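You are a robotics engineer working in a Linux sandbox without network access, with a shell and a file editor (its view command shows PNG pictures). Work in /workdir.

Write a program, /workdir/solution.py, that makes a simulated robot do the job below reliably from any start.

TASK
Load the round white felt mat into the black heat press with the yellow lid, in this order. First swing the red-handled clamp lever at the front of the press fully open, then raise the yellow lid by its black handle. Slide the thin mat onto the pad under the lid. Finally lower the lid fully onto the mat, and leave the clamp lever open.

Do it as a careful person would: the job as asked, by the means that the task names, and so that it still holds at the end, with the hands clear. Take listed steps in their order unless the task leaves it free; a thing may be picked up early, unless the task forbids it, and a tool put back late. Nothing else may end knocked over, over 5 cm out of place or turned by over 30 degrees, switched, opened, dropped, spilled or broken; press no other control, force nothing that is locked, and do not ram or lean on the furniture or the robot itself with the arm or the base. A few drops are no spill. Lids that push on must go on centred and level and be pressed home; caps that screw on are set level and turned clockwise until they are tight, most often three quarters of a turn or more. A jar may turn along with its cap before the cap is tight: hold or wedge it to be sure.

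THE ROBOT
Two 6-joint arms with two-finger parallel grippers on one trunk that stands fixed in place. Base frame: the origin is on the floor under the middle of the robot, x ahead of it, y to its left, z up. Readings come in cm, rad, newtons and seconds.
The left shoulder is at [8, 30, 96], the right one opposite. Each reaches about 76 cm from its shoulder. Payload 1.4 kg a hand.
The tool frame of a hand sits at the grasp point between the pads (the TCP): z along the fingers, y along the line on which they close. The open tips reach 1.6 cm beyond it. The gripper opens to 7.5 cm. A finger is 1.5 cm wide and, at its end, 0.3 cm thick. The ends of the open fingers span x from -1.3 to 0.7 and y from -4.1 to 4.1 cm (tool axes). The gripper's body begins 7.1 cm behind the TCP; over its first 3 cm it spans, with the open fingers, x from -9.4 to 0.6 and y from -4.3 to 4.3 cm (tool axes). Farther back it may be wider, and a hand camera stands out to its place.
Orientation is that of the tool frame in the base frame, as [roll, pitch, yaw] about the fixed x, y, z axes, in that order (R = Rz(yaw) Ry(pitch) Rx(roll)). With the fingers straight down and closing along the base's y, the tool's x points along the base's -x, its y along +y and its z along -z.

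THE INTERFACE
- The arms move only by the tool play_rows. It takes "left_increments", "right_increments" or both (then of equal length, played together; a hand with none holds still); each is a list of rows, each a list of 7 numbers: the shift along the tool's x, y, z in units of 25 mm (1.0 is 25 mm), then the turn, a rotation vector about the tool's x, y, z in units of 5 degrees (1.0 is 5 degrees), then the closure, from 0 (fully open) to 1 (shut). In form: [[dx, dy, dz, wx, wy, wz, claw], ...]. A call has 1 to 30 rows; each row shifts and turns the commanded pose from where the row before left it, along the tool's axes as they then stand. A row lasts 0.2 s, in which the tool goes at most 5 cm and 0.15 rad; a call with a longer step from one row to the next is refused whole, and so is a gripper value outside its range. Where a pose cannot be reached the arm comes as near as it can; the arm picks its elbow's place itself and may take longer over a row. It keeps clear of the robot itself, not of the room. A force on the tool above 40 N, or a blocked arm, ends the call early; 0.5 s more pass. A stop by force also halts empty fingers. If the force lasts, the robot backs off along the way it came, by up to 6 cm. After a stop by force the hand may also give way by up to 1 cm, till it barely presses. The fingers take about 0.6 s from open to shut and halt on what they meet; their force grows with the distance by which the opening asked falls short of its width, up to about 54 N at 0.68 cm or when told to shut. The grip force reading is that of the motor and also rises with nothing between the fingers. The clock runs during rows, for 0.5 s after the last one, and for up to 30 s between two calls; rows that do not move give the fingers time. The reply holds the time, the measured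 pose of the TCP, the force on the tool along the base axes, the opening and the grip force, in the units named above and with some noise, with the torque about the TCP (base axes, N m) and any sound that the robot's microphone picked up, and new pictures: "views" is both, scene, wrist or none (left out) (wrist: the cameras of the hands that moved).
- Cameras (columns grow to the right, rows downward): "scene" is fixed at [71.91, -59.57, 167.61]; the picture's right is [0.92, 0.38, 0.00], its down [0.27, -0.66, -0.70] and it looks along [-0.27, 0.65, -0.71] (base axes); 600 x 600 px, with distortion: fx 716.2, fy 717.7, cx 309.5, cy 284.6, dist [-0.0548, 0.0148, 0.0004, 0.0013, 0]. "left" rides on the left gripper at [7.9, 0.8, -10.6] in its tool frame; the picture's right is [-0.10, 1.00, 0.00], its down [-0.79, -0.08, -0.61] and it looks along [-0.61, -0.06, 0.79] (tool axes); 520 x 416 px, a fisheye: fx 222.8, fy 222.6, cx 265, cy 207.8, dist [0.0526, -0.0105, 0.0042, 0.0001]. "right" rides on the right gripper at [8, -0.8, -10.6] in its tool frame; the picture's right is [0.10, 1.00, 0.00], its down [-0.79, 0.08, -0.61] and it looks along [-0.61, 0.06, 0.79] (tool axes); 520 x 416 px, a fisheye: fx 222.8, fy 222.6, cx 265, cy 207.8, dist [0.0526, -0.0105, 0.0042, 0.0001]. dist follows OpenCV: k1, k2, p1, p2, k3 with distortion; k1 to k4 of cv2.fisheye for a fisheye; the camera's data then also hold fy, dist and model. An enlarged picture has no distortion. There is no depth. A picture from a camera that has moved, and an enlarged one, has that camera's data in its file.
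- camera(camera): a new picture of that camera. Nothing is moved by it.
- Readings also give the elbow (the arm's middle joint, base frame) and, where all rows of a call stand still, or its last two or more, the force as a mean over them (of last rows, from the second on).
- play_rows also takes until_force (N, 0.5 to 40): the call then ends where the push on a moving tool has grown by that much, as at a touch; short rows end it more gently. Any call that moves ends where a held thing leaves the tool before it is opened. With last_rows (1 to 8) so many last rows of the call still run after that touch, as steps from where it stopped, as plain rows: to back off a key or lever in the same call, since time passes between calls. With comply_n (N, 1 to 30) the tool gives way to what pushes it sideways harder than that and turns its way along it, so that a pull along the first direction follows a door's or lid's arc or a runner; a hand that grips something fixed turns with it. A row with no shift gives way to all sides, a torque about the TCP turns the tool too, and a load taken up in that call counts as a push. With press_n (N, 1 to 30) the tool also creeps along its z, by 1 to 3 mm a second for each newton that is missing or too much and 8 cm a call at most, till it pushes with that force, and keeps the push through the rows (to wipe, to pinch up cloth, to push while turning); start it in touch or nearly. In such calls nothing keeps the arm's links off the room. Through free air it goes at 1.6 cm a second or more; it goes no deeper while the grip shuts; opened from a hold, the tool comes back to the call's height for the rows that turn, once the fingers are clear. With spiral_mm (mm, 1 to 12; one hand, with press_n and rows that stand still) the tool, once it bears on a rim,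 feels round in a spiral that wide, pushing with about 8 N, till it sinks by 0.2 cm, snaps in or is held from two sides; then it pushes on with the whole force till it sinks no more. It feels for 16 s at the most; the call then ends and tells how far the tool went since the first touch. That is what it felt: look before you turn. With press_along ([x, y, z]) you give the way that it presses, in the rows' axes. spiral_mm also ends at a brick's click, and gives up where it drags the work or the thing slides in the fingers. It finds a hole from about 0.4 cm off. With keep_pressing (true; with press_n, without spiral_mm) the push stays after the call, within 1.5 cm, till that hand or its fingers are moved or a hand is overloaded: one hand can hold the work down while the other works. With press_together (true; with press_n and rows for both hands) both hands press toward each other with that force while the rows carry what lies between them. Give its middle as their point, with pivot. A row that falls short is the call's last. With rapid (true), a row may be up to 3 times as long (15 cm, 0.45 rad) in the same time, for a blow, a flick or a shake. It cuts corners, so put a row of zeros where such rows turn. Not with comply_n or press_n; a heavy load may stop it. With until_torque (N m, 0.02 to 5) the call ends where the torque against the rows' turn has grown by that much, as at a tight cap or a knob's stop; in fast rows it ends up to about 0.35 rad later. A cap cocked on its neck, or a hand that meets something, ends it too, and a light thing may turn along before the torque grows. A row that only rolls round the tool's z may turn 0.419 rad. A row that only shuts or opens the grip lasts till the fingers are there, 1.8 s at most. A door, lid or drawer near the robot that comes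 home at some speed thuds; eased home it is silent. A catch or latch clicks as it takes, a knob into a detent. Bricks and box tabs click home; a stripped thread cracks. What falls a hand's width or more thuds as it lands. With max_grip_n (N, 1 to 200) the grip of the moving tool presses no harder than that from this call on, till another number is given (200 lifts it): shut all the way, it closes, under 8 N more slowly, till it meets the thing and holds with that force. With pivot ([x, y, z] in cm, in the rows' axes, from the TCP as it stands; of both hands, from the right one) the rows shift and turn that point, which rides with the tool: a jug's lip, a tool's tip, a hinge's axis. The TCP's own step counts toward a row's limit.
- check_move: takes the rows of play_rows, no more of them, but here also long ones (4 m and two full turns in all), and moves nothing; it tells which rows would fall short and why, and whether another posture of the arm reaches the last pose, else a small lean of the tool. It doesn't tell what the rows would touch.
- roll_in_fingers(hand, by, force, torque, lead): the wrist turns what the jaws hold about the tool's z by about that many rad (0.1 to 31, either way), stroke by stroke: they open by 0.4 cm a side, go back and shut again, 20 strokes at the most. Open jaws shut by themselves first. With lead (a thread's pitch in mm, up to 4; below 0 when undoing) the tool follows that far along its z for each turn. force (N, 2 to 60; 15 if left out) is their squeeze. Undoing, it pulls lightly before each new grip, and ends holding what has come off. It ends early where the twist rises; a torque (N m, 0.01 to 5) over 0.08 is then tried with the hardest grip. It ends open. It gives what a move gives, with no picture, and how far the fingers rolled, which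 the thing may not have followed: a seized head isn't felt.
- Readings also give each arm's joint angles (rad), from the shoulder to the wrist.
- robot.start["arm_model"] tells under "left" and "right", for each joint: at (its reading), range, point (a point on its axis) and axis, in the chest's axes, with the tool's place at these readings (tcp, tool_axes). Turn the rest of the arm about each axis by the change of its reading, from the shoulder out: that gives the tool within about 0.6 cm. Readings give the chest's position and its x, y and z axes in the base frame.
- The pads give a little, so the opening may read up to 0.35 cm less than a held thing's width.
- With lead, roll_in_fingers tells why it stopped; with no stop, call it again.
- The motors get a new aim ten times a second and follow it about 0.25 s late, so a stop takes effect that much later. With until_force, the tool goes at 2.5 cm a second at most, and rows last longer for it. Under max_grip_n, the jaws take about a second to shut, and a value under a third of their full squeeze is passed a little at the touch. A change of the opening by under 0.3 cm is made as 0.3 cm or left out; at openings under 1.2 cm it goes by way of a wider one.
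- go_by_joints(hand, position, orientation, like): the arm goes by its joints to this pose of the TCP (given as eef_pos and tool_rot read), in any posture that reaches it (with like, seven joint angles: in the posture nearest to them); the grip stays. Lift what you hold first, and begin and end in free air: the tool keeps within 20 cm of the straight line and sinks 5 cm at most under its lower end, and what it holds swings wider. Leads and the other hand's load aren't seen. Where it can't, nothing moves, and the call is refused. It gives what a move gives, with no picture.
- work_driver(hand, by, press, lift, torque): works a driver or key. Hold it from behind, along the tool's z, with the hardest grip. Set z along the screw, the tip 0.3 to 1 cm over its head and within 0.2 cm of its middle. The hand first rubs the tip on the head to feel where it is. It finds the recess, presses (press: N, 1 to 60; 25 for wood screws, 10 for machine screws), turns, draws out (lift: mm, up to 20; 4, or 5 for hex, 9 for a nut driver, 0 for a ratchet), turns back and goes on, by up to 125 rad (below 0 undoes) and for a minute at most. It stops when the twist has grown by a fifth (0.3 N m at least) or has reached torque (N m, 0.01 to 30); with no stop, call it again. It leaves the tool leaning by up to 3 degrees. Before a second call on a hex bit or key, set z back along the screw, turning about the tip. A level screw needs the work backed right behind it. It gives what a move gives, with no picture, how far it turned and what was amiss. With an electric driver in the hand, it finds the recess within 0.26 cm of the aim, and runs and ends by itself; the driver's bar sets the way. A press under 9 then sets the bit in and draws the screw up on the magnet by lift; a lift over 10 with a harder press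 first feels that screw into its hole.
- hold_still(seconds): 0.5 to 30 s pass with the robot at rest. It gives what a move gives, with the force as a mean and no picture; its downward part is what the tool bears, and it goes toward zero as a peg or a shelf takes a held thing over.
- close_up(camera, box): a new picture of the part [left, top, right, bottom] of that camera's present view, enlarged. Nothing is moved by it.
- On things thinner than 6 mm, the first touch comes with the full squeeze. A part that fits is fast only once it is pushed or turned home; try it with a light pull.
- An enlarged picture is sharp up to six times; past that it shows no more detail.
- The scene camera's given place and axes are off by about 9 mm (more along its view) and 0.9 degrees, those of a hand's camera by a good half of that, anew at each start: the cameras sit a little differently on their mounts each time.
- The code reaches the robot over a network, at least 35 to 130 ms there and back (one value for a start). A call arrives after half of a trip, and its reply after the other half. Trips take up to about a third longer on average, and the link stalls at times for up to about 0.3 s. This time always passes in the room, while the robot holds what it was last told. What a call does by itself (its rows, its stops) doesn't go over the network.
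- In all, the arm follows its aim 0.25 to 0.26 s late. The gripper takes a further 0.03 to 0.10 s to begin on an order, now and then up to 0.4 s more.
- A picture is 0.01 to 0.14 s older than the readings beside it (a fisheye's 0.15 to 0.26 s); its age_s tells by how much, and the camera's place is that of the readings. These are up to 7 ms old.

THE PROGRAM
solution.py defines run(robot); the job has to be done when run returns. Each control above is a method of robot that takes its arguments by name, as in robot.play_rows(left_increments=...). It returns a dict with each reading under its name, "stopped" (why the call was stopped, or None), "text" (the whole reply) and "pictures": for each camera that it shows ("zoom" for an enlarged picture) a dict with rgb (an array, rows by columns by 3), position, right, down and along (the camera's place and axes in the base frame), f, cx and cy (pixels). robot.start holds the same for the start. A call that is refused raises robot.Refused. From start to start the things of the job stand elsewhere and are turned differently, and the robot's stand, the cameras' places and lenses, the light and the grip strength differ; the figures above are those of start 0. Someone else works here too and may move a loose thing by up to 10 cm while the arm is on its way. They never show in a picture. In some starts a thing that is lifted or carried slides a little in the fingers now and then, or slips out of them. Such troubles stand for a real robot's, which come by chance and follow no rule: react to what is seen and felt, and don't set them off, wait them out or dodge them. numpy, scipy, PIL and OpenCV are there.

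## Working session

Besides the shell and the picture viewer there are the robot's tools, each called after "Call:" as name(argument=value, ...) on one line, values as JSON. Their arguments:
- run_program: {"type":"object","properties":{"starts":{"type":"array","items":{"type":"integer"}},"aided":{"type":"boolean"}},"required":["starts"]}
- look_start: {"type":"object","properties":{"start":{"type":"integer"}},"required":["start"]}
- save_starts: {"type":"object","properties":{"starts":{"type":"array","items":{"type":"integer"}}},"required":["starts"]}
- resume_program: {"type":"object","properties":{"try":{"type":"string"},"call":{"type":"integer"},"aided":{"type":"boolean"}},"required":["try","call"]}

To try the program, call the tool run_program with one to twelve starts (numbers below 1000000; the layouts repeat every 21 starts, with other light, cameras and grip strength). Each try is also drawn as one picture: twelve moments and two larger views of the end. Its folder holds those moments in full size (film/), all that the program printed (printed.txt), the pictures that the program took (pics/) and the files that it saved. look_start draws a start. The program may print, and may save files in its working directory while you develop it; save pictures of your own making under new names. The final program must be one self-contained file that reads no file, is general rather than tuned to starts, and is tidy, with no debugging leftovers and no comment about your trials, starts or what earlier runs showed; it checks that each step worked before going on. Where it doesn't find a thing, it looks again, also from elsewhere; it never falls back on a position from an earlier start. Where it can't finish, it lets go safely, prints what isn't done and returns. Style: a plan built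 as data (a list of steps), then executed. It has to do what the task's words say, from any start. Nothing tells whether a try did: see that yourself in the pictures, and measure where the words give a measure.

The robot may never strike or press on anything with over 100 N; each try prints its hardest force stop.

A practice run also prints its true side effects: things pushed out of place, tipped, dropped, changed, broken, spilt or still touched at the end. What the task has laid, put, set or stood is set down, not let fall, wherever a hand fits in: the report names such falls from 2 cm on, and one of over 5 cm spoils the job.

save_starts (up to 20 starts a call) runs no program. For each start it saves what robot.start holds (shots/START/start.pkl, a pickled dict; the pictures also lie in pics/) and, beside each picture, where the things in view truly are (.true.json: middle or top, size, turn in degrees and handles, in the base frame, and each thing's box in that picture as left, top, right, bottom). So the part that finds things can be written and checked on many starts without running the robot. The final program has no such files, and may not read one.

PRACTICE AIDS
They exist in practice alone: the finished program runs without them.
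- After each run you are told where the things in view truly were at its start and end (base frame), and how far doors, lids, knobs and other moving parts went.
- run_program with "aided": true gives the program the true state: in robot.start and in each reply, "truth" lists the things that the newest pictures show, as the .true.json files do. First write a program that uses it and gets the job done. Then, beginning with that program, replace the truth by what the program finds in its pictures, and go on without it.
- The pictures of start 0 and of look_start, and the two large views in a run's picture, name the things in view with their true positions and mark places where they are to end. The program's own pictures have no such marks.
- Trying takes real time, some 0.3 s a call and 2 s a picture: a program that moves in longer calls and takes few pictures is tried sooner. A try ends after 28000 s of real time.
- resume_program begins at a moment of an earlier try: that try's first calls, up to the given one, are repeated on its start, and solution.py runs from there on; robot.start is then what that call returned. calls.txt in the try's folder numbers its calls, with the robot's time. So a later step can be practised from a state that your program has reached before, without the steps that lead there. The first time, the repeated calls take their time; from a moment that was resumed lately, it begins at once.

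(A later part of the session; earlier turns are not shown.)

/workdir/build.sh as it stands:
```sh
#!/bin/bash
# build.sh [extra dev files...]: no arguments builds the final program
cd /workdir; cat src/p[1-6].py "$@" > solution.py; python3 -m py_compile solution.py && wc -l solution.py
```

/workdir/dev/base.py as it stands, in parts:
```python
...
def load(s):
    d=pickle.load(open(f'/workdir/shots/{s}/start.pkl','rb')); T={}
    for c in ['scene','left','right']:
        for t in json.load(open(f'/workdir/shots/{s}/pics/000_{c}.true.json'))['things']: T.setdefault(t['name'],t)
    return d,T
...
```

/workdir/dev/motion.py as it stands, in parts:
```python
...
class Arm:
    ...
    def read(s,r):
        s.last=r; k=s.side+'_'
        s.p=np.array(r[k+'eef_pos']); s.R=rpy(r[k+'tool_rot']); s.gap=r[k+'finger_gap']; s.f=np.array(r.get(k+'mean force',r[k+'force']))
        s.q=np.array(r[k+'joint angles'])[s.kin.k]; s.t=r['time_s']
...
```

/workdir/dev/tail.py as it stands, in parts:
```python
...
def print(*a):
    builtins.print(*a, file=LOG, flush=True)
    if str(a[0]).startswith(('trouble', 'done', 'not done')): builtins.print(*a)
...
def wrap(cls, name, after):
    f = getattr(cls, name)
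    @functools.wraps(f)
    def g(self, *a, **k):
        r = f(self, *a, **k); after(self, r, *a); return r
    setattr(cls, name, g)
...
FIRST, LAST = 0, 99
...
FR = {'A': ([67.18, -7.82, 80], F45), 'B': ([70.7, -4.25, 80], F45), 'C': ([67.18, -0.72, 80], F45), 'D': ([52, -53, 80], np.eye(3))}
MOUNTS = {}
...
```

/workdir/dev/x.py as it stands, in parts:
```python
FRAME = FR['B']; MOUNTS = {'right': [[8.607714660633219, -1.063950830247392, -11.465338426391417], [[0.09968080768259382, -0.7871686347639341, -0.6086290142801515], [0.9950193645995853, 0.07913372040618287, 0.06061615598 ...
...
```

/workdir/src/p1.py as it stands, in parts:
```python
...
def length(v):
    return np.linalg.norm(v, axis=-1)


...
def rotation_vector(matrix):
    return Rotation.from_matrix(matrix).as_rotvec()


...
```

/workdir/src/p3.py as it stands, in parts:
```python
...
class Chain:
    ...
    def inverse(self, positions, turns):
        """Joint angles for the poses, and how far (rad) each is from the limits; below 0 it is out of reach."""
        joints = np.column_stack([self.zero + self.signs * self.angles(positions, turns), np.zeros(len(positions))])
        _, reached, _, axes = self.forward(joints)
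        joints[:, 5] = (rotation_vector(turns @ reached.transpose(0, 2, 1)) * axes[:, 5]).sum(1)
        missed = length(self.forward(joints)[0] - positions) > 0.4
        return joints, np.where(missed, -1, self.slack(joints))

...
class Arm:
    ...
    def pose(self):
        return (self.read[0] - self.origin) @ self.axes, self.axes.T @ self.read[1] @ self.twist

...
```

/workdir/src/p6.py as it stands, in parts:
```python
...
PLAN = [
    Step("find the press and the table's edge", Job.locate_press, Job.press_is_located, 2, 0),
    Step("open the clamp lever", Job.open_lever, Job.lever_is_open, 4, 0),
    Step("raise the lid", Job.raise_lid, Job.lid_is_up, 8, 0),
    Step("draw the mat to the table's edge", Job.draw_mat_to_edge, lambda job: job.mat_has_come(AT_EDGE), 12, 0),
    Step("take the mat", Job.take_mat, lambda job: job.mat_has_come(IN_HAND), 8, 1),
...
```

```bash
cd /workdir; cat > dev/lg.sh <<'E'
#!/bin/bash
# short log of a try
grep -v "^  look c.*fit\|^  survey c.*fit\|^  check press\|^  check arms\|^  near" /workdir/runs/$1/log.txt | sed 's/TRUE lever=65.0/T/; s/(the readings are.*//; s/; the commanded pose.*//; s/ lever=6[0-9.]*//' | cut -c1-150
E
chmod +x dev/lg.sh; dev/lg.sh 031_start2 | head -60; echo ======; cat runs/031_start3/log.txt | sed 's/TRUE lever=65.0/T/; s/(the readings are.*//; s/; the commanded pose.*//' | cut -c1-150
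```

```text
find the press and the table's edge
  -> c5 t=11.2 Fmax=5 lid=0.0 held=None
  check lever_is_open False lid=0.0 lever=0.0 TRUE lever=-0.0 lid=-0.0 mat=[-11.7  24.5   0.1] tilt=0
open the clamp lever
  fingers c17 (0, 15) gap 1.99 at [-15.41   0.04  19.23]
  fingers c20 (5.2,) gap 5.19 at [-25.42   0.08   9.47]
  -> c21 t=41.4 Fmax=11 lid=0.0 held=None
  check lever_is_open True lid=0.0 T lid=-0.0 mat=[-11.7  24.5   0.1] tilt=0
  check lid_is_up False lid=0.0 T lid=-0.0 mat=[-11.7  24.5   0.1] tilt=0
raise the lid
  stroke right (-68,0) [ 0.   53.17]
trouble: the right arm finds no free way
  check raise_lid False lid=0.0 T lid=-0.0 mat=[-11.7  24.5   0.1] tilt=0
  check lid_is_up False lid=0.0 T lid=-0.0 mat=[-11.7  24.5   0.1] tilt=0
raise the lid
  stroke right (-68,0) [ 0.   53.17]
trouble: the right arm finds no free way
  check raise_lid False lid=0.0 T lid=-0.0 mat=[-11.7  24.5   0.1] tilt=0
  check lid_is_up False lid=0.0 T lid=-0.0 mat=[-11.7  24.5   0.1] tilt=0
raise the lid
  stroke right (-68,0) [ 0.   53.17]
trouble: the right arm finds no free way
  check raise_lid False lid=0.0 T lid=-0.0 mat=[-11.7  24.5   0.1] tilt=0
  check lid_is_up False lid=0.0 T lid=-0.0 mat=[-11.7  24.5   0.1] tilt=0
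raise the lid
  stroke right (-68,0) [ 0.   53.17]
trouble: the right arm finds no free way
  check raise_lid False lid=0.0 T lid=-0.0 mat=[-11.7  24.5   0.1] tilt=0
  check lid_is_up False lid=0.0 T lid=-0.0 mat=[-11.7  24.5   0.1] tilt=0
raise the lid
  stroke right (-68,0) [ 0.   53.17]
trouble: the right arm finds no free way
  check raise_lid False lid=0.0 T lid=-0.0 mat=[-11.7  24.5   0.1] tilt=0
  check lid_is_up False lid=0.0 T lid=-0.0 mat=[-11.7  24.5   0.1] tilt=0
raise the lid
  stroke right (-68,0) [ 0.   53.17]
trouble: the right arm finds no free way
  check raise_lid False lid=0.0 T lid=-0.0 mat=[-11.7  24.5   0.1] tilt=0
  check lid_is_up False lid=0.0 T lid=-0.0 mat=[-11.7  24.5   0.1] tilt=0
raise the lid
  stroke right (-68,0) [ 0.   53.17]
  fingers c51 (0,) gap 2.09 at [-7.7   5.96 13.36]
  fingers c54 (5.2,) gap 5.19 at [ 1.33  6.04 30.13]
  -> c55 t=88.4 Fmax=29 lid=51.3 held=None
  check lid_is_up True lid=51.2 T lid=51.7 mat=[-11.7  24.5   0.1] tilt=0
  mat [-11.51  24.46   0.3 ] T lid=51.7 mat=[-11.7  24.5   0.1] tilt=0
draw the mat to the table's edge
  wiped to [-17.8  24.    1.4] for [-17.8  24.    0.3]
  -> c76 t=117.4 Fmax=8 lid=51.2 held=None
  mat [-16.67  24.09   0.3 ] T lid=51.7 mat=[-16.7  24.    0.1] tilt=0
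draw the mat to the table's edge
  wiped to [-17.8  24.    1.4] for [-17.8  24.    0.3]
  -> c92 t=134.9 Fmax=9 lid=51.2 held=None
  mat [-16.92  24.06   0.3 ] T lid=51.7 mat=[-16.9  24.    0.1] tilt=0
take the mat
  fingers c103 (0, 12) gap 2.7 at [-23.59  26.62   0.55]
  fingers c105 (0,) gap 0.21 at [-16.46  26.89  12.12]
  -> c105 t=153.2 Fmax=6 lid=51.2 held=[-2.  0.  8.]
lay the mat on the pad
  fingers c117 (2.2,) gap 2.21 at [-7.25 12.46 12.41]
======
  check press_is_located False lid=0.0 lever=0.0 TRUE lever=-0.0 lid=-0.0 mat=[-9.2 25.7  0.1] tilt=0
find the press and the table's edge
  survey c3 fit 0.81 0.86 0.50 lid -0.2 lever -0.0
  look c4 r [-50.2  14.   21.2](-48,55) fit 0.86 0.77 0.00 lid -0.3 lever 0.0 org [71.4 -3.9 80.1] tw [ 1.2 -1.3  0.5]
  look c5 l [-7.  56.1 22.2](-50,53) fit 0.76 0.66 0.71 lid -0.2 lever -0.1 org [71.5 -4.3 79.1] tw [ 2.6 -2.5  3.7]
  -> c5 t=8.7 Fmax=3 lid=0.0 held=None
  look c6 r [-50.3  13.9  21.2](-48,55) fit 0.88 0.79 0.00 lid -0.2 lever 0.0 org [71.4 -3.8 80.1] tw [ 1.2 -1.4  0.3]
  check press_is_located True lid=0.0 lever=0.0 TRUE lever=-0.0 lid=-0.0 mat=[-9.2 25.7  0.1] tilt=0
  survey c7 fit 0.81 0.86 0.47 lid -0.3 lever -0.1
  check lever_is_open False lid=0.0 lever=0.0 TRUE lever=-0.0 lid=-0.0 mat=[-9.2 25.7  0.1] tilt=0
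open the clamp lever
  look c9 r [-19.5  -0.5  24.2](-1,41) fit 0.83 0.91 0.64 lid 0.0 lever 0.0 org [71.  -3.8 80.2] tw [ 1.1 -0.4  0.2]
  fingers c19 (0, 15) gap 1.95 at [-15.17  -0.05  19.04]
  fingers c22 (5.2,) gap 5.17 at [-24.65  -0.02  10.45]
  -> c23 t=41.6 Fmax=13 lid=0.0 held=None
  survey c24 fit 0.81 0.86 0.56 lid -0.3 lever 65.9
  check lever_is_open True lid=0.0 lever=65.0 T lid=-0.0 mat=[-9.2 25.7  0.1] tilt=0
  survey c25 fit 0.81 0.86 0.56 lid -0.3 lever 65.9
  check lid_is_up False lid=0.0 lever=65.0 T lid=-0.0 mat=[-9.2 25.7  0.1] tilt=0
raise the lid
  stroke right (-68,-10) [ 0.   33.83]
  look c27 r [-9.9 11.3 13.1](-67,-10) fit 0.70 0.84 0.52 lid -0.1 lever 64.9 org [71.2 -4.2 80.2] tw [ 0.7 -0.6  0.5]
  fingers c35 (0,) gap 2.15 at [-7.91  6.4  13.95]
   !! STOP call 36 stopped in row 25 (right hand): the force on the tool passed its limit at 40 N 
  fingers c38 (5.2,) gap 5.23 at [-4.43  6.45 23.68]
  -> c39 t=64.5 Fmax=14 lid=26.9 held=None
  survey c40 fit 0.68 0.74 0.31 lid 26.9 lever 65.9
  check lid_is_up False lid=26.9 lever=65.0 T lid=26.9 mat=[-9.2 25.7  0.1] tilt=0
raise the lid
  stroke right (-60,-15) [26.87 38.84]
  look c42 r [-6.7 11.2 23.6](-54,1) fit 0.70 0.65 0.00 lid 26.5 lever 65.0 org [71.2 -4.5 80.1] tw [ 0.6 -0.1  0.6]
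  fingers c50 (0,) gap 2.17 at [-4.43  6.6  23.88]
   !! STOP call 51 stopped in row 18 (right hand): the force on the tool passed its limit at 40 N 
  fingers c53 (5.2,) gap 5.17 at [-2.14  6.98 26.61]
  -> c54 t=82.5 Fmax=13 lid=35.9 held=None
  survey c55 fit 0.67 0.76 0.00 lid 35.7 lever 65.0
  check lid_is_up False lid=35.7 lever=65.0 T lid=35.6 mat=[-9.2 25.7  0.1] tilt=0
raise the lid
  stroke left (-68,-10) [35.74 58.  ]
  look c58 l [-4.  11.3 26.2](-67,7) fit 0.68 0.67 0.00 lid 35.7 lever 65.0 org [71.4 -4.6 79.7] tw [ 1.9 -0.3  4.4]
  fingers c69 (0,) gap 2.13 at [-2.66  6.51 26.09]
   !! STOP call 70 stopped in row 30 (left hand): the arm was blocked
  fingers c72 (5.2,) gap 5.24 at [-0.2   6.77 27.99]
  -> c73 t=116.2 Fmax=10 lid=42.4 held=None
  survey c74 fit 0.58 0.65 0.59 lid 42.2 lever 66.2
  check lid_is_up False lid=42.2 lever=65.0 T lid=42.1 mat=[-9.2 25.7  0.1] tilt=0
raise the lid
  stroke left (-68,-10) [42.23 58.  ]
  look c76 l [-2.  11.  28.4](-65,7) fit 0.71 0.70 0.00 lid 42.3 lever 65.0 org [71.5 -4.4 79.7] tw [2.2 0.1 4.8]
  fingers c85 (0,) gap 2.12 at [-1.03  6.4  27.77]
   !! STOP call 86 stopped in row 30 (left hand): the arm was blocked
  fingers c88 (5.2,) gap 5.23 at [ 0.43  6.59 28.53]
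  -> c89 t=136.4 Fmax=11 lid=44.5 held=None
  survey c90 fit 0.60 0.69 0.59 lid 45.1 lever 66.4
  check lid_is_up False lid=45.1 lever=65.0 T lid=44.9 mat=[-9.2 25.7  0.1] tilt=0
raise the lid
  stroke left (-68,-10) [45.09 58.  ]
  look c92 l [-1.2 11.2 29.1](-65,8) fit 0.83 0.79 0.00 lid 45.1 lever 65.0 org [71.4 -4.5 79.6] tw [2.1 0.3 4.5]
  fingers c100 (0,) gap 2.16 at [-0.02  6.54 28.82]
   !! STOP call 101 stopped in row 30 (left hand): the arm was blocked
  fingers c103 (5.2,) gap 5.16 at [ 1.25  6.79 29.44]
  -> c104 t=155.2 Fmax=12 lid=47.8 held=None
  survey c105 fit 0.56 0.65 0.59 lid 47.3 lever 66.1
  check lid_is_up False lid=47.3 lever=65.0 T lid=47.1 mat=[-9.2 25.7  0.1] tilt=0
raise the lid
  stroke left (-68,-10) [47.27 58.  ]
  look c107 l [-0.3 11.4 29.5](-66,9) fit 0.78 0.76 0.00 lid 47.2 lever 65.0 org [71.4 -4.5 79.5] tw [2.3 0.3 4.5]
  fingers c115 (0,) gap 2.15 at [ 0.67  6.53 29.41]
   !! STOP call 116 stopped in row 29 (left hand): the arm was blocked
  fingers c118 (5.2,) gap 5.15 at [ 1.57  6.74 29.67]
  -> c119 t=173.6 Fmax=13 lid=48.9 held=None
  survey c120 fit 0.57 0.66 0.59 lid 48.1 lever 66.1
  check lid_is_up True lid=48.1 lever=65.0 T lid=47.8 mat=[-9.2 25.7  0.1] tilt=0
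  look c121 l [ 0.3 11.4 30. ](-68,8) fit 0.72 0.69 0.00 lid 48.1 lever 65.0 org [71.4 -4.4 79.6] tw [1.9 0.6 4.5]
  survey c122 fit 0.56 0.63 0.66 lid 48.1 lever 65.0
  mat [-9.08 25.69  0.3 ] T lid=47.8 mat=[-9.2 25.7  0.1] tilt=0
draw the mat to the table's edge
  look c124 l [-11.8  26.    9.2](-21,69) fit 0.89 0.90 0.00 lid 48.0 lever 65.0 org [71.5 -4.1 79.8] tw [1.8 1.4 3.2]
  near [-9.02 25.88  0.3 ] T lid=47.8 mat=[-9.2 25.7  0.1] tilt=0
  near [-8.99 25.8   0.3 ] T lid=47.8 mat=[-9.2 25.7  0.1] tilt=0
  wiped to [-17.6  22.9   1.6] for [-18.1  24.    0.3]
  -> c137 t=198.0 Fmax=9 lid=48.1 held=None
  look c138 l [-20.   24.6   7.5](-16,69) fit 0.81 0.94 0.58 lid 48.1 lever 65.0 org [71.7 -4.  80.1] tw [1.5 2.  2.9]
  mat [-16.51  23.72   0.3 ] T lid=47.8 mat=[-16.4  23.4   0.1] tilt=0
draw the mat to the table's edge
  look c140 l [-19.5  23.8   8.8](-19,69) fit 0.76 0.83 0.48 lid 47.8 lever 65.0 org [71.8 -3.7 80. ] tw [1.4 1.9 3.1]
  near [-16.49  23.69   0.3 ] T lid=47.8 mat=[-16.4  23.4   0.1] tilt=0
  near [-16.83  23.61   0.3 ] T lid=47.8 mat=[-16.4  23.4   0.1] tilt=0
  wiped to [-17.8  23.2   1.4] for [-18.1  24.    0.3]
  -> c154 t=216.7 Fmax=10 lid=48.1 held=None
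  look c155 l [-19.6  24.4   8.3](-17,69) fit 0.82 0.89 0.61 lid 48.0 lever 65.0 org [71.7 -3.8 80. ] tw [1.1 1.9 2.7]
  mat [-17.69  23.51   0.3 ] T lid=47.8 mat=[-17.5  23.3   0.1] tilt=0
take the mat
  look c158 r [-26.4  26.5  11.9](-50,39) fit 0.93 0.98 0.00 lid 48.0 lever 65.0 org [71.1 -4.  79.7] tw [1.5 0.5 0.5]
  look c162 r [-25.7  28.2  10.5](-50,40) fit 0.89 0.98 0.00 lid 47.8 lever 65.0 org [71.1 -3.9 79.6] tw [1.4 0.3 0.4]
  near [-17.67  23.5    0.3 ] T lid=47.8 mat=[-17.5  23.3   0.1] tilt=0
  near [-17.67  23.41   0.3 ] T lid=47.8 mat=[-17.5  23.3   0.1] tilt=0
  fingers c175 (0, 12) gap 2.78 at [-23.9   26.3    0.67]
  fingers c177 (0,) gap 0.2 at [-17.85  26.39  12.62]
  -> c177 t=250.5 Fmax=7 lid=48.1 held=[-2.  0.  8.]
lay the mat on the pad
  look c182 r [-17.   25.2  11.9](-30,13) fit 0.88 0.98 0.00 lid 48.1 lever 65.0 org [71.3 -3.8 79.9] tw [0.5 0.3 0.2]
  survey c183 fit 0.76 0.88 0.59 lid 47.9 lever 65.0
  look c186 r [-11.3  17.9  12.2](-50,12) fit 0.86 0.97 0.00 lid 48.0 lever 65.0 org [71.5 -4.1 79.9] tw [ 0.7 -0.   0.2]
  fingers c192 (2.2,) gap 2.2 at [-7.4  12.76 10.92]
  -> c194 t=269.6 Fmax=11 lid=48.1 held=None
  look c195 r [-9.7 16.9 13.7](-64,11) fit 0.88 0.99 0.00 lid 47.9 lever 65.0 org [71.3 -4.1 79.9] tw [0.7 0.2 0.3]
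  mat [-2.34  7.46  7.5 ] T lid=47.7 mat=[-2.2  7.4  7.3] tilt=0
slide the mat to the middle of the pad
  nudge right (-50,36) [-2.7 18.1  6.6] [-2.5 11.3  6.6] outside
  look c197 r [-6.2 22.1 13.2](-50,35) fit 0.78 0.80 0.57 lid 48.0 lever 64.8 org [71.4 -4.5 80.1] tw [ 0.7 -1.1 -0.2]
  near [-2.36  7.7   7.5 ] T lid=47.7 mat=[-0.6 -1.2  7.3] tilt=0
  -> c211 t=290.1 Fmax=11 lid=48.1 held=None
  look c212 r [-5.5 16.  13.8](-50,36) fit 0.74 0.79 0.20 lid 47.8 lever 65.0 org [71.1 -4.3 80. ] tw [ 0.9 -0.9  0.2]
  mat [-0.64 -1.13  7.5 ] T lid=47.6 mat=[-0.6 -1.2  7.3] tilt=0
  nudge right (-10,36) [-7.1 -8.3  7.2] [-5.8 -6.9  7.2] pad
slide the mat to the middle of the pad
  nudge right (-10,36) [-7.1 -8.3  7.2] [-5.8 -6.9  7.2] pad
  look c215 r [-4.9  5.5 32.1](-16,23) fit 0.90 0.89 0.00 lid 47.7 lever 65.0 org [71.  -4.5 80. ] tw [0.7 0.3 0.3]
trouble: the right hand did not get to its place
  check centre_mat False lid=48.1 lever=65.0 T lid=47.6 mat=[-0.6 -1.2  7.3] tilt=0
  look c219 r [-7.  10.1 45.2](-21,12) fit 0.86 0.86 0.00 lid 48.0 lever 65.0 org [70.8 -4.4 79.8] tw [ 0.7 -0.3  0.5]
  survey c220 fit 0.74 0.81 0.62 lid 47.7 lever 65.0
  mat [-0.61 -1.22  7.5 ] T lid=47.6 mat=[-0.6 -1.2  7.3] tilt=0
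  nudge right (-10,36) [-6.6 -8.9  7.2] [-5.3 -7.3  7.2] pad
slide the mat to the middle of the pad
  nudge right (-10,36) [-6.6 -8.9  7.2] [-5.3 -7.3  7.2] pad
  look c222 r [-7.  10.  45.4](-22,12) fit 0.85 0.85 0.00 lid 48.1 lever 65.0 org [70.6 -4.6 80.3] tw [0.6 0.4 0.6]
trouble: the right hand did not get to its place
  check centre_mat False lid=48.1 lever=65.0 T lid=47.6 mat=[-0.6 -1.2  7.3] tilt=0
  look c226 r [-12.3  13.1  52.2](-26,5) fit 0.75 0.99 0.00 lid 48.1 lever 65.0 org [70.6 -4.5 80. ] tw [ 0.7 -0.3  0. ]
  survey c227 fit 0.75 0.82 0.62 lid 47.7 lever 65.0
  mat [-0.61 -1.22  7.5 ] T lid=47.6 mat=[-0.6 -1.2  7.3] tilt=0
  nudge right (-10,36) [-6.6 -8.9  7.2] [-5.3 -7.3  7.2] pad
slide the mat to the middle of the pad
  nudge right (-10,36) [-6.6 -8.9  7.2] [-5.3 -7.3  7.2] pad
  look c229 r [-11.2  -5.6  19.1](-12,32) fit 0.82 0.72 0.00 lid 47.8 lever 65.0 org [70.8 -4.5 80.1] tw [0.5 0.2 0.4]
trouble: the right hand did not get to its place
  check centre_mat False lid=48.1 lever=65.0 T lid=47.6 mat=[-0.6 -1.2  7.3] tilt=0
  look c233 r [-11.8  -4.6  23.3](-14,25) fit 0.94 0.90 0.00 lid 47.6 lever 65.0 org [70.7 -4.1 80.2] tw [0.8 0.  0.1]
  mat [-0.68 -1.19  7.5 ] T lid=47.6 mat=[-0.6 -1.2  7.3] tilt=0
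  nudge right (-10,36) [-6.6 -8.8  7.2] [-5.4 -7.2  7.2] pad
slide the mat to the middle of the pad
  nudge right (-10,36) [-6.6 -8.8  7.2] [-5.4 -7.2  7.2] pad
  look c235 r [-11.2  -5.5  19.1](-11,31) fit 0.85 0.70 0.00 lid 47.8 lever 65.0 org [70.8 -4.4 80.1] tw [0.6 0.1 0.4]
trouble: the right hand did not get to its place
  check centre_mat False lid=48.1 lever=65.0 T lid=47.6 mat=[-0.6 -1.2  7.3] tilt=0
  look c239 r [-11.8  -4.5  24.3](-14,24) fit 0.93 0.91 0.00 lid 47.6 lever 65.0 org [70.7 -4.1 80.2] tw [ 1.  -0.   0.6]
  mat [-0.37 -1.16  7.5 ] T lid=47.6 mat=[-0.6 -1.2  7.3] tilt=0
  nudge right (-10,36) [-6.3 -8.8  7.2] [-5.2 -7.4  7.2] pad
slide the mat to the middle of the pad
  nudge right (-10,36) [-6.3 -8.8  7.2] [-5.2 -7.4  7.2] pad
  look c241 r [-10.7  -5.3  18.9](-11,31) fit 0.84 0.75 0.00 lid 47.8 lever 65.0 org [70.8 -4.6 80.2] tw [0.7 0.  0.3]
trouble: the right hand did not get to its place
  check centre_mat False lid=48.1 lever=65.0 T lid=47.6 mat=[-0.6 -1.2  7.3] tilt=0
  look c245 r [-11.5  -4.6  23.8](-14,25) fit 0.90 0.87 0.00 lid 47.6 lever 65.0 org [70.7 -4.1 80.2] tw [0.9 0.1 0.6]
  mat [-0.58 -1.18  7.5 ] T lid=47.6 mat=[-0.6 -1.2  7.3] tilt=0
  nudge right (-10,36) [-6.6 -8.8  7.2] [-5.3 -7.3  7.2] pad
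slide the mat to the middle of the pad
  nudge right (-10,36) [-6.6 -8.8  7.2] [-5.3 -7.3  7.2] pad
  look c247 r [-10.9  -5.4  19.1](-11,31) fit 0.82 0.72 0.00 lid 47.8 lever 65.0 org [70.7 -4.5 80.1] tw [ 0.6 -0.   0.6]
trouble: the right hand did not get to its place
  check centre_mat False lid=48.1 lever=65.0 T lid=47.6 mat=[-0.6 -1.2  7.3] tilt=0
  look c251 r [-11.5  -3.9  23.5](-14,25) fit 0.93 0.89 0.00 lid 47.6 lever 65.0 org [70.7 -4.1 80.2] tw [0.7 0.  0.6]
  mat [-0.67 -1.17  7.5 ] T lid=47.6 mat=[-0.6 -1.2  7.3] tilt=0
  nudge right (-10,36) [-6.6 -8.8  7.2] [-5.4 -7.2  7.2] pad
slide the mat to the middle of the pad
  nudge right (-10,36) [-6.6 -8.8  7.2] [-5.4 -7.2  7.2] pad
  look c253 r [-11.   -5.4  18.9](-12,31) fit 0.84 0.73 0.00 lid 47.8 lever 65.0 org [70.8 -4.5 80.1] tw [0.6 0.  0.4]
trouble: the right hand did not get to its place
  check centre_mat False lid=48.1 lever=65.0 T lid=47.6 mat=[-0.6 -1.2  7.3] tilt=0
  look c257 r [-11.7  -5.   24. ](-14,25) fit 0.90 0.89 0.00 lid 47.6 lever 65.0 org [70.8 -4.2 80.1] tw [ 0.8 -0.   0.6]
  mat [-0.43 -1.14  7.5 ] T lid=47.6 mat=[-0.6 -1.2  7.3] tilt=0
  survey c258 fit 0.74 0.81 0.59 lid 47.6 lever 66.4
  check lid_is_down False lid=47.6 lever=65.0 T lid=47.6 mat=[-0.6 -1.2  7.3] tilt=0
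lower the lid
  stroke left (-60,0) [47.59  0.  ]
  look c261 l [ 0.2 11.5 31.6](-66,20) fit 0.81 0.79 0.00 lid 47.7 lever 65.0 org [71.4 -4.5 79.6] tw [1.8 0.  4.1]
  look c267 l [-1.2 10.3 30.3](-69,22) fit 0.80 0.80 0.00 lid 47.6 lever 65.0 org [71.4 -4.4 79.7] tw [1.9 0.  4. ]
  fingers c276 (0,) gap 2.07 at [ 0.63  6.19 29.01]
  fingers c280 (5.2,) gap 5.16 at [-7.36  6.08 13.85]
  -> c281 t=374.7 Fmax=17 lid=0.0 held=None
  survey c282 fit 0.75 0.83 0.38 lid -0.2 lever 65.7
  check lid_is_down True lid=0.0 lever=65.0 T lid=0.2 mat=[-0.6 -1.2  7.3] tilt=0
  check arms_are_folded False lid=0.0 lever=65.0 T lid=0.2 mat=[-0.6 -1.2  7.3] tilt=0
take the hands away
  -> c284 t=382.8 Fmax=3 lid=0.0 held=None
  check arms_are_folded False lid=0.0 lever=65.0 T lid=0.2 mat=[-0.6 -1.2  7.3] tilt=0
take the hands away
  -> c285 t=384.2 Fmax=5 lid=0.0 held=None
  check arms_are_folded False lid=0.0 lever=65.0 T lid=0.2 mat=[-0.6 -1.2  7.3] tilt=0
take the hands away
  -> c286 t=385.6 Fmax=2 lid=0.0 held=None
  check arms_are_folded False lid=0.0 lever=65.0 T lid=0.2 mat=[-0.6 -1.2  7.3] tilt=0
  -> c286 t=385.6 Fmax=0 lid=0.0 held=None
  -> c287 t=387.0 Fmax=3 lid=0.0 held=None
not done: take the hands away
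```

```bash
cd /workdir; dev/lg.sh 031_start5; echo =====; dev/lg.sh 031_start12
```

```text
find the press and the table's edge
  -> c5 t=8.9 Fmax=4 lid=0.0 held=None
  check lever_is_open False lid=0.0 lever=0.0 TRUE lever=-0.0 lid=-0.0 mat=[-3.3 22.7  0.1] tilt=0
open the clamp lever
  fingers c19 (0, 15) gap 1.98 at [-15.37  -0.17  19.22]
  fingers c22 (5.2,) gap 5.17 at [-24.57  -0.27   9.91]
  -> c23 t=42.6 Fmax=10 lid=0.0 held=None
  check lever_is_open True lid=0.0 T lid=-0.0 mat=[-3.3 22.7  0.1] tilt=0
  check lid_is_up False lid=0.0 T lid=-0.0 mat=[-3.3 22.7  0.1] tilt=0
raise the lid
  stroke right (-60,0) [ 0.   36.25]
  fingers c32 (0,) gap 2.05 at [-7.36  6.12 13.28]
  fingers c35 (5.2,) gap 5.15 at [-3.5   6.32 25.7 ]
  -> c36 t=66.3 Fmax=26 lid=34.3 held=None
  check lid_is_up False lid=33.0 T lid=32.7 mat=[-3.3 22.7  0.1] tilt=0
raise the lid
  stroke right (-60,-15) [33.04 45.52]
  fingers c47 (0,) gap 2.18 at [-2.89  6.76 25.71]
  fingers c50 (5.2,) gap 5.2 at [-1.21  6.85 28.33]
  -> c51 t=87.3 Fmax=33 lid=41.4 held=None
  check lid_is_up False lid=39.9 T lid=39.4 mat=[-3.3 22.7  0.1] tilt=0
raise the lid
  stroke left (-60,-10) [39.89 58.  ]
  fingers c62 (0,) gap 2.18 at [-1.21  6.63 27.41]
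   !! STOP call 63 stopped in row 30 (left hand): the arm was blocked
  fingers c65 (5.2,) gap 5.17 at [ 3.09  6.95 30.32]
  -> c66 t=117.8 Fmax=12 lid=52.8 held=None
  check lid_is_up False lid=51.4 T lid=50.9 mat=[-3.3 22.7  0.1] tilt=0
raise the lid
  stroke left (-60,-10) [51.37 58.  ]
  fingers c80 (0,) gap 2.16 at [ 2.    6.49 29.93]
   !! STOP call 81 stopped in row 27 (left hand): the arm was blocked
  fingers c83 (5.2,) gap 5.15 at [ 4.43  6.68 30.97]
  -> c84 t=140.3 Fmax=15 lid=56.3 held=None
  check lid_is_up True lid=56.1 T lid=55.6 mat=[-3.3 22.7  0.1] tilt=0
  mat [-3.23 22.64  0.3 ] T lid=55.6 mat=[-3.3 22.7  0.1] tilt=0
draw the mat to the table's edge
  wiped to [-17.4  22.4   1.5] for [-17.4  24.    0.3]
  -> c106 t=170.7 Fmax=12 lid=56.1 held=None
  mat [-16.54  22.93   0.3 ] T lid=55.6 mat=[-16.4  22.8   0.1] tilt=0
take the mat
  fingers c119 (0, 12) gap 2.86 at [-23.51  25.64   0.69]
   !! STOP call 120 stopped in row 6 (right hand): the held thing left the tool
trouble: the right arm met something
  check take_mat False lid=56.1 T lid=55.6 mat=[-15.   22.6   2.3] tilt=14
  mat [ 2.99 -7.69  0.3 ] T lid=55.6 mat=[-15.   22.6   2.3] tilt=14
draw the mat to the table's edge
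trouble: no hand can get there
  fingers c124 (5.2,) gap 5.17 at [-21.66  25.71   4.49]
  check draw_mat_to_edge False lid=56.1 T lid=55.6 mat=[-15.2  22.8   0.1] tilt=0
  mat [-15.46  22.98   0.3 ] T lid=55.6 mat=[-15.2  22.8   0.1] tilt=0
draw the mat to the table's edge
trouble: the mat is no longer where it was
  check draw_mat_to_edge False lid=56.1 T lid=55.6 mat=[-15.2  22.8   0.1] tilt=0
  mat [-15.37  22.98   0.3 ] T lid=55.6 mat=[-15.2  22.8   0.1] tilt=0
draw the mat to the table's edge
  wiped to [-17.6  24.    1.1] for [-17.4  24.    0.3]
  -> c151 t=235.3 Fmax=10 lid=56.1 held=None
  mat [-16.84  23.98   0.3 ] T lid=55.6 mat=[-16.7  23.9   0.1] tilt=0
take the mat
  fingers c165 (0, 12) gap 2.7 at [-23.58  26.87   0.68]
  fingers c167 (0,) gap 0.23 at [-15.99  27.21  12.75]
  -> c167 t=258.6 Fmax=5 lid=56.1 held=[-2.  0.  8.]
lay the mat on the pad
  fingers c178 (2.2,) gap 2.24 at [-7.41 12.74 11.01]
  -> c180 t=275.6 Fmax=10 lid=56.1 held=None
  mat [-2.47  7.    7.5 ] T lid=55.4 mat=[-2.3  7.   7.3] tilt=0
slide the mat to the middle of the pad
  nudge right (-70,36) [-3.6 17.6  6.6] [-2.9 11.5  6.6] outside
  -> c196 t=295.8 Fmax=10 lid=56.1 held=None
  mat [-2.11  2.5   7.5 ] T lid=55.3 mat=[-2.1  2.3  7.3] tilt=0
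slide the mat to the middle of the pad
  nudge right (-70,36) [-8.6  9.7  7.2] [-6.   6.8  7.2] pad
  wiped to [-6.6  7.1  7.7] for [-6.   6.8  7.2]
  -> c214 t=316.5 Fmax=10 lid=56.1 held=None
  mat [-0.19  0.48  7.5 ] T lid=55.1 mat=[-0.2  0.4  7.3] tilt=0
  check lid_is_down False lid=55.7 T lid=55.1 mat=[-0.2  0.4  7.3] tilt=0
lower the lid
  stroke left (-68,0) [55.67  0.  ]
  fingers c232 (0,) gap 2.08 at [ 2.9   5.96 30.78]
   !! STOP call 234 stopped in row 10 (left hand): the arm was blocked
  fingers c236 (5.2,) gap 5.17 at [-7.52  5.8  13.52]
  -> c237 t=354.1 Fmax=13 lid=0.8 held=None
  check lid_is_down True lid=0.3 T lid=0.2 mat=[-0.1  0.4  7.3] tilt=0
take the hands away
  -> c239 t=360.9 Fmax=1 lid=0.3 held=None
done: the mat lies on the pad, the lid is down and the clamp lever is open
=====
find the press and the table's edge
  -> c5 t=8.8 Fmax=5 lid=0.0 held=None
  check lever_is_open False lid=0.0 lever=1.0 TRUE lever=-0.0 lid=-0.0 mat=[-12.2  24.8   0.1] tilt=0
open the clamp lever
  fingers c17 (0, 15) gap 1.99 at [-15.51   0.03  18.79]
  fingers c20 (5.2,) gap 5.21 at [-24.95  -0.05   9.81]
  -> c21 t=40.2 Fmax=12 lid=0.0 held=None
  check lever_is_open True lid=0.0 T lid=-0.0 mat=[-12.2  24.8   0.1] tilt=0
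  check lid_is_up False lid=0.0 T lid=-0.0 mat=[-12.2  24.8   0.1] tilt=0
raise the lid
  stroke right (-60,0) [ 0.   31.42]
  fingers c33 (0,) gap 2.16 at [-7.85  5.86 13.28]
  fingers c36 (5.2,) gap 5.24 at [-3.89  5.81 23.31]
  -> c37 t=64.0 Fmax=33 lid=29.9 held=None
  check lid_is_up False lid=29.4 T lid=29.3 mat=[-12.2  24.8   0.1] tilt=0
raise the lid
  stroke right (-60,-15) [29.36 41.3 ]
  fingers c46 (0,) gap 2.17 at [-3.76  6.66 24.51]
  fingers c49 (5.2,) gap 5.17 at [-1.62  6.89 26.82]
  -> c50 t=82.0 Fmax=21 lid=38.9 held=None
  check lid_is_up False lid=37.2 T lid=36.8 mat=[-12.2  24.8   0.1] tilt=0
raise the lid
  stroke left (-60,0) [37.21 58.  ]
  fingers c64 (0,) gap 2.08 at [-2.21  6.17 26.01]
   !! STOP call 65 stopped in row 30 (left hand): the arm was blocked
  fingers c67 (5.2,) gap 5.17 at [ 2.92  6.21 29.62]
  -> c68 t=113.9 Fmax=13 lid=53.0 held=None
  check lid_is_up False lid=52.1 T lid=52.1 mat=[-12.2  24.8   0.1] tilt=0
raise the lid
  stroke left (-60,0) [52.08 58.  ]
  fingers c78 (0,) gap 2.08 at [ 1.82  6.07 29.72]
   !! STOP call 79 stopped in row 22 (left hand): the arm was blocked
  fingers c81 (5.2,) gap 5.17 at [ 4.31  6.41 30.5 ]
  -> c82 t=131.7 Fmax=13 lid=57.1 held=None
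  check lid_is_up True lid=56.8 T lid=56.6 mat=[-12.2  24.8   0.1] tilt=0
  mat [-12.16  24.65   0.3 ] T lid=56.6 mat=[-12.2  24.8   0.1] tilt=0
draw the mat to the table's edge
  wiped to [-17.6  24.1   1.4] for [-18.1  24.    0.3]
  -> c104 t=158.7 Fmax=8 lid=56.8 held=None
  mat [-17.22  23.57   0.3 ] T lid=56.6 mat=[-17.   23.5   0.1] tilt=0
take the mat
  fingers c122 (0, 12) gap 2.37 at [-23.46  26.67   0.75]
  fingers c124 (0,) gap 0.2 at [-17.    27.    12.27]
  -> c124 t=190.9 Fmax=5 lid=56.8 held=[-2.  0.  8.]
lay the mat on the pad
  fingers c141 (2.2,) gap 2.21 at [-7.13 12.75 12.12]
  -> c143 t=213.1 Fmax=13 lid=56.8 held=None
  mat [-2.35  6.92  7.5 ] T lid=56.4 mat=[-2.3  7.   7.3] tilt=0
slide the mat to the middle of the pad
  nudge right (-50,36) [-3.5 17.6  6.6] [-2.8 11.4  6.6] outside
  -> c163 t=235.1 Fmax=13 lid=56.8 held=None
  mat [-2.06  2.52  7.5 ] T lid=56.2 mat=[-1.9  2.3  7.3] tilt=0
slide the mat to the middle of the pad
  nudge right (-70,36) [-8.6  9.7  7.2] [-6.   6.9  7.2] pad
  wiped to [-5.8  6.4  9.2] for [-6.   6.9  7.2]
  -> c176 t=250.1 Fmax=14 lid=56.8 held=None
  mat [0.12 0.09 7.5 ] T lid=56.1 mat=[ 0.2 -0.   7.3] tilt=0
  check lid_is_down False lid=56.3 T lid=56.1 mat=[ 0.2 -0.   7.3] tilt=0
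lower the lid
  stroke left (-60,0) [56.27  0.  ]
  fingers c188 (0,) gap 2.06 at [ 3.3   5.96 30.87]
  fingers c192 (5.2,) gap 5.24 at [-6.93  6.97 13.58]
  -> c193 t=282.4 Fmax=19 lid=0.0 held=None
  check lid_is_down True lid=0.0 T lid=0.2 mat=[ 0.2 -0.   7.4] tilt=0
take the hands away
  -> c195 t=289.1 Fmax=3 lid=0.0 held=None
done: the mat lies on the pad, the lid is down and the clamp lever is open
```

```bash
cd /workdir; sed -n 208,222p runs/031_start3/calls.txt; cat > dev/mk.py <<'E'
# mk.py try stand first last [extra code file]: write dev/x.py for a resume
import sys,pickle
t,st,a,b=sys.argv[1:5]
m=pickle.load(open(f'/workdir/runs/{t}/mounts.pkl','rb'))
s=f"\nFIRST,LAST={a},{b}; FRAME=FR['{st}']; MOUNTS={m!r}\n"
if len(sys.argv)>5: s+=open(sys.argv[5]).read()
open('/workdir/dev/x.py','w').write(s)
E
cat > dev/y.py <<'E'
def after_play(a, r, aims, *k):
    t = a.robot.last['text']
    print('    play c%d' % a.robot.n, len(aims), 'aim', a.aim[0], 'read', a.read[0], 'dR %.2f' % length(rotation_vector(a.aim[1] @ a.read[1].T)), 'q', a.joints, 'want', a.chain.inverse(a.aim[0][None], a.aim[1][None])[0][0], '|', t[:t.index('time_s')][:300], '|', t[t.index('chest axes'):][60:400])
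wrap(Arm, 'play', after_play)
PLAN[6] = PLAN[6]._replace(tries=1)
E
python3 dev/mk.py 031_start3 B 3 7 dev/y.py; ./build.sh dev/tail.py dev/x.py
```

```text
208 286.4 s play_rows
209 287.1 s play_rows
210 288.3 s play_rows
211 290.1 s play_rows
212 290.2 s camera
213 295.2 s play_rows
214 296.6 s play_rows
215 296.7 s camera
216 297.8 s play_rows
217 298.9 s play_rows
218 300.7 s play_rows
219 301.0 s camera
220 301.5 s camera
221 302.9 s play_rows
222 303.0 s camera
1380 solution.py
```

Call:
resume_program(try="031_start3", call=211, aided=true)

```text
start 3: the program ran to its end; ended at 314 s after 22 calls; force stops 2, the hardest at 40 N; side effects: none; picture: runs/032_start3/film.png
truly, at the start (base frame, cm): heat press clamp lever middle [60.5, -14.4, 95.8], turned to -0.0 degrees (shut 0.0, open 65.0); heat press lid middle [70.7, -4.3, 89.9], turned to -0.0 degrees (shut 0.0, open 65.0); felt slipmat middle [46.0, 7.4, 80.1], turned 52.0 degrees; board wiper middle [37.5, 23.3, 81.5], turned 135.0 degrees; heat press temperature knob middle [63.3, -18.0, 83.7], turned to -0.0 degrees (shut -135.0, open 135.0); desk fan speed dial middle [57.6, 25.1, 84.7], turned to 0.0 degrees (shut 0.0, open 120.0); sprung clamp tongue middle [61.9, -13.1, 90.0], slid to 0.22 (shut 0.0, open 0.5); desk fan middle [62.6, 30.0, 99.9], turned -45.0 degrees; desk fan vanes middle [59.6, 27.1, 106.5], turned to 0.0 degrees (shut 0.0, open 180.0); fan cord middle [67.1, 45.6, 83.8]; fan plug middle [68.5, 50.1, 97.0], turned -45.0 degrees; heat press middle [72.8, -2.1, 88.0], turned -45.0 degrees
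truly, at the end (base frame, cm): heat press clamp lever middle [55.5, -19.4, 89.3], turned to 65.0 degrees (shut 0.0, open 65.0); heat press lid middle [72.8, -2.2, 100.9], turned to 47.4 degrees (shut 0.0, open 65.0); felt slipmat middle [71.0, -4.4, 87.3], turned 30.0 degrees; heat press pad top [70.7, -4.2, 87.2], turned -45.0 degrees; heat press temperature knob middle [63.3, -18.0, 83.7], turned to 0.0 degrees (shut -135.0, open 135.0); heat press switch middle [66.7, -21.7, 83.1], turned to -18.0 degrees (shut -18.0, open 18.0); sprung clamp tongue middle [67.0, -8.0, 110.3], slid to -0.0 (shut 0.0, open 0.5); heat press middle [72.8, -2.1, 88.0], turned -45.0 degrees; board wiper middle [37.5, 23.3, 81.5], turned 135.0 degrees; desk fan vanes middle [59.6, 27.1, 106.5], turned to 0.0 degrees (shut 0.0, open 180.0); desk fan speed dial middle [57.6, 25.1, 84.7], turned to 0.0 degrees (shut 0.0, open 120.0); desk fan middle [62.6, 30.0, 99.9], turned -45.0 degrees; guitar tuner button middle [91.0, -50.7, 99.1], slid to -0.0 (shut 0.0, open 0.3); heat press cord middle [103.7, 6.2, 81.2]
truly, parts that move: heat press clamp lever turns from 0 (shut) to 65 (open) degrees: -0 at the start, -0 to 65 on the way, 65 at the end; heat press lid turns from 0 (shut) to 65 (open) degrees: -0 at the start, -0 to 47.9 on the way, 47.4 at the end; heat press temperature knob turns from -135 (shut) to 135 (open) degrees: -0 at the start, -0 to -0 on the way, 0 at the end; desk fan speed dial turns from 0 (shut) to 120 (open) degrees: 0 at the start, 0 to 0 on the way, 0 at the end; sprung clamp tongue slides from 0 (shut) to 5 (open) mm: 2.2 at the start, -0 to 2.2 on the way, -0 at the end; desk fan vanes turns from 0 (shut) to 180 (open) degrees: 0 at the start, 0 to 0 on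 the way, 0 at the end; heat press switch turns from -18 (shut) to 18 (open) degrees: -18 at the start, -18 to -18 on the way, -18 at the end; guitar tuner button slides from 0 (shut) to 3 (open) mm: -0 at the start, -0 to -0 on the way, -0 at the end
```

```bash
cd /workdir; cut -c1-330 runs/032_start3/log.txt; ls runs/031_start3/pics | tail -50 | grep png | tr '\n' ' '
```

```text
  look c4 r [-5.5 15.9 13.8](-50,36) fit 0.76 0.78 0.30 lid 47.4 lever 65.0 org [70.9 -4.4 80. ] tw [ 1.1 -0.7  0.6]
  look c5 r [-5.5 16.  13.8](-50,36) fit 0.75 0.78 0.30 lid 47.5 lever 65.0 org [71.  -4.4 80. ] tw [ 1.2 -0.8  0.6]
  mat [-0.65 -1.14  7.5 ] TRUE lever=65.0 lid=47.6 mat=[-0.6 -1.2  7.3] tilt=0
  nudge right (-10,36) [-7.1 -8.3  7.2] [-5.8 -6.9  7.2] pad
slide the mat to the middle of the pad
  nudge right (-10,36) [-7.1 -8.3  7.2] [-5.8 -6.9  7.2] pad
    play c6 17 aim [ 67.77 -18.2   94.63] read [ 67.36 -18.04  95.86] dR 0.01 q [ 0.11  0.87  0.9   0.51  1.16 -0.32] want [ 0.1   0.9   0.89  0.5   1.15 -0.34] |  | 0]]
stops so far: 6, the hardest at 40 N
  look c7 r [-12.2  -7.1  15.6](-10,37) fit 0.81 0.62 0.00 lid 47.8 lever 65.0 org [70.9 -4.4 80.2] tw [1.1 0.5 0.8]
    play c8 1 aim [ 68.11 -18.35  94.12] read [ 67.96 -18.    95.77] dR 0.01 q [ 0.1   0.87  0.92  0.45  1.15 -0.32] want [ 0.1   0.89  0.93  0.43  1.14 -0.33] |  | 0]]
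stops so far: 6, the hardest at 40 N
    play c9 1 aim [ 67.86 -18.53  93.17] read [ 67.73 -18.14  94.6 ] dR 0.02 q [ 0.1   0.87  0.96  0.42  1.14 -0.33] want [ 0.09  0.9   0.96  0.42  1.13 -0.34] |  | 0]]
stops so far: 6, the hardest at 40 N
    play c10 1 aim [ 67.84 -18.58  93.38] read [ 67.69 -18.34  94.54] dR 0.02 q [ 0.1   0.87  0.96  0.43  1.14 -0.33] want [ 0.09  0.9   0.95  0.44  1.14 -0.35] |  | 0]]
stops so far: 6, the hardest at 40 N
    play c11 1 aim [ 67.85 -18.42  93.66] read [ 67.79 -18.32  95.25] dR 0.02 q [ 0.1   0.87  0.93  0.46  1.14 -0.34] want [ 0.1   0.9   0.93  0.45  1.14 -0.35] |  | 0]]
stops so far: 6, the hardest at 40 N
    play c12 1 aim [ 67.77 -18.29  93.23] read [ 67.81 -18.26  95.04] dR 0.02 q [ 0.1   0.87  0.94  0.45  1.14 -0.34] want [ 0.1   0.9   0.95  0.44  1.14 -0.35] |  | 0]]
stops so far: 6, the hardest at 40 N
  near [-0.66 -1.19  7.5 ] TRUE lever=65.0 lid=47.6 mat=[-0.6 -1.2  7.3] tilt=0
    play c13 1 aim [ 70.98 -15.9   88.98] read [ 70.97 -16.16  90.64] dR 0.02 q [ 0.13  1.09  0.72  0.43  1.16 -0.31] want [ 0.13  1.11  0.73  0.41  1.17 -0.31] |  | 0]]
stops so far: 6, the hardest at 40 N
    play c14 1 aim [ 71.03 -15.6   88.02] read [ 70.88 -15.83  89.27] dR 0.01 q [ 0.13  1.11  0.72  0.43  1.17 -0.3 ] want [ 0.14  1.14  0.7   0.43  1.18 -0.3 ] |  | 0]]
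stops so far: 6, the hardest at 40 N
    play c15 1 aim [ 71.17 -15.64  88.43] read [ 71.25 -15.78  89.97] dR 0.02 q [ 0.14  1.12  0.68  0.45  1.17 -0.3 ] want [ 0.14  1.15  0.68  0.44  1.18 -0.31] |  | 0]]
stops so far: 6, the hardest at 40 N
    play c16 1 aim [ 70.94 -15.73  88.14] read [ 70.98 -15.87  89.18] dR 0.02 q [ 0.14  1.12  0.7   0.44  1.18 -0.3 ] want [ 0.14  1.14  0.7   0.43  1.18 -0.32] |  | 0]]
stops so far: 6, the hardest at 40 N
    play c17 1 aim [ 70.98 -15.72  88.64] read [ 70.97 -15.89  89.07] dR 0.02 q [ 0.14  1.12  0.7   0.43  1.17 -0.3 ] want [ 0.14  1.13  0.7   0.44  1.17 -0.32] |  | 0]]
stops so far: 6, the hardest at 40 N
    play c18 1 aim [ 70.23 -16.06  86.72] read [ 70.89 -16.01  88.84] dR 0.05 q [ 0.13  1.1   0.75  0.4   1.17 -0.3 ] want [ 0.14  1.14  0.74  0.43  1.18 -0.31] |  | 0]]
stops so far: 6, the hardest at 40 N
    play c19 6 aim [ 69.96 -13.44  86.76] read [ 70.43 -13.88  88.79] dR 0.04 q [ 0.17  1.11  0.74  0.41  1.19 -0.28] want [ 0.18  1.15  0.72  0.43  1.19 -0.28] |  | 0]]
stops so far: 6, the hardest at 40 N
    play c20 3 aim [ 70.42 -14.07  90.37] read [ 70.08 -14.29  89.72] dR 0.02 q [ 0.16  1.07  0.77  0.41  1.19 -0.28] want [ 0.17  1.08  0.73  0.43  1.2  -0.29] |  | 0]]
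stops so far: 6, the hardest at 40 N
  wiped to [-6.7 -6.6  8. ] for [-5.8 -6.9  7.2]
    play c21 1 aim [ 67.99 -17.01  95.47] read [ 68.14 -17.06  95.76] dR 0.01 q [ 0.12  0.89  0.88  0.47  1.17 -0.31] want [ 0.12  0.89  0.88  0.48  1.16 -0.32] |  | 0]]
stops so far: 6, the hardest at 40 N
  -> c21 t=314.2 Fmax=16 lid=47.6 held=None
  look c22 r [-10.8  -6.9  15.5](-11,36) fit 0.79 0.69 0.00 lid 47.7 lever 65.0 org [70.9 -4.5 80.2] tw [1.2 0.5 0.7]
  mat [ 0.04 -0.39  7.5 ] TRUE lever=65.0 lid=47.4 mat=[ 0.1 -0.4  7.3] tilt=0
[]
211_scene.png 214_right.png 224_right.png 226_right.png 242_right.png 245_right.png 250_right.png 251_scene.png 253_right.png 257_right.png 258_scene.png 260_right.png 264_right.png 266_right.png 270_right.png 272_right.png 277_right.png 279_right.png 283_right.png 285_right.png 289_right.png 290_scene.png 293_left.png 299_left.png 315_scene.png 
```

```bash
cd /workdir; cat > solution.py <<'E'
def run(robot):
    print(repr(robot.start.get('stopped')), robot.start['text'][:900])
E
```

```text
(no output)
```

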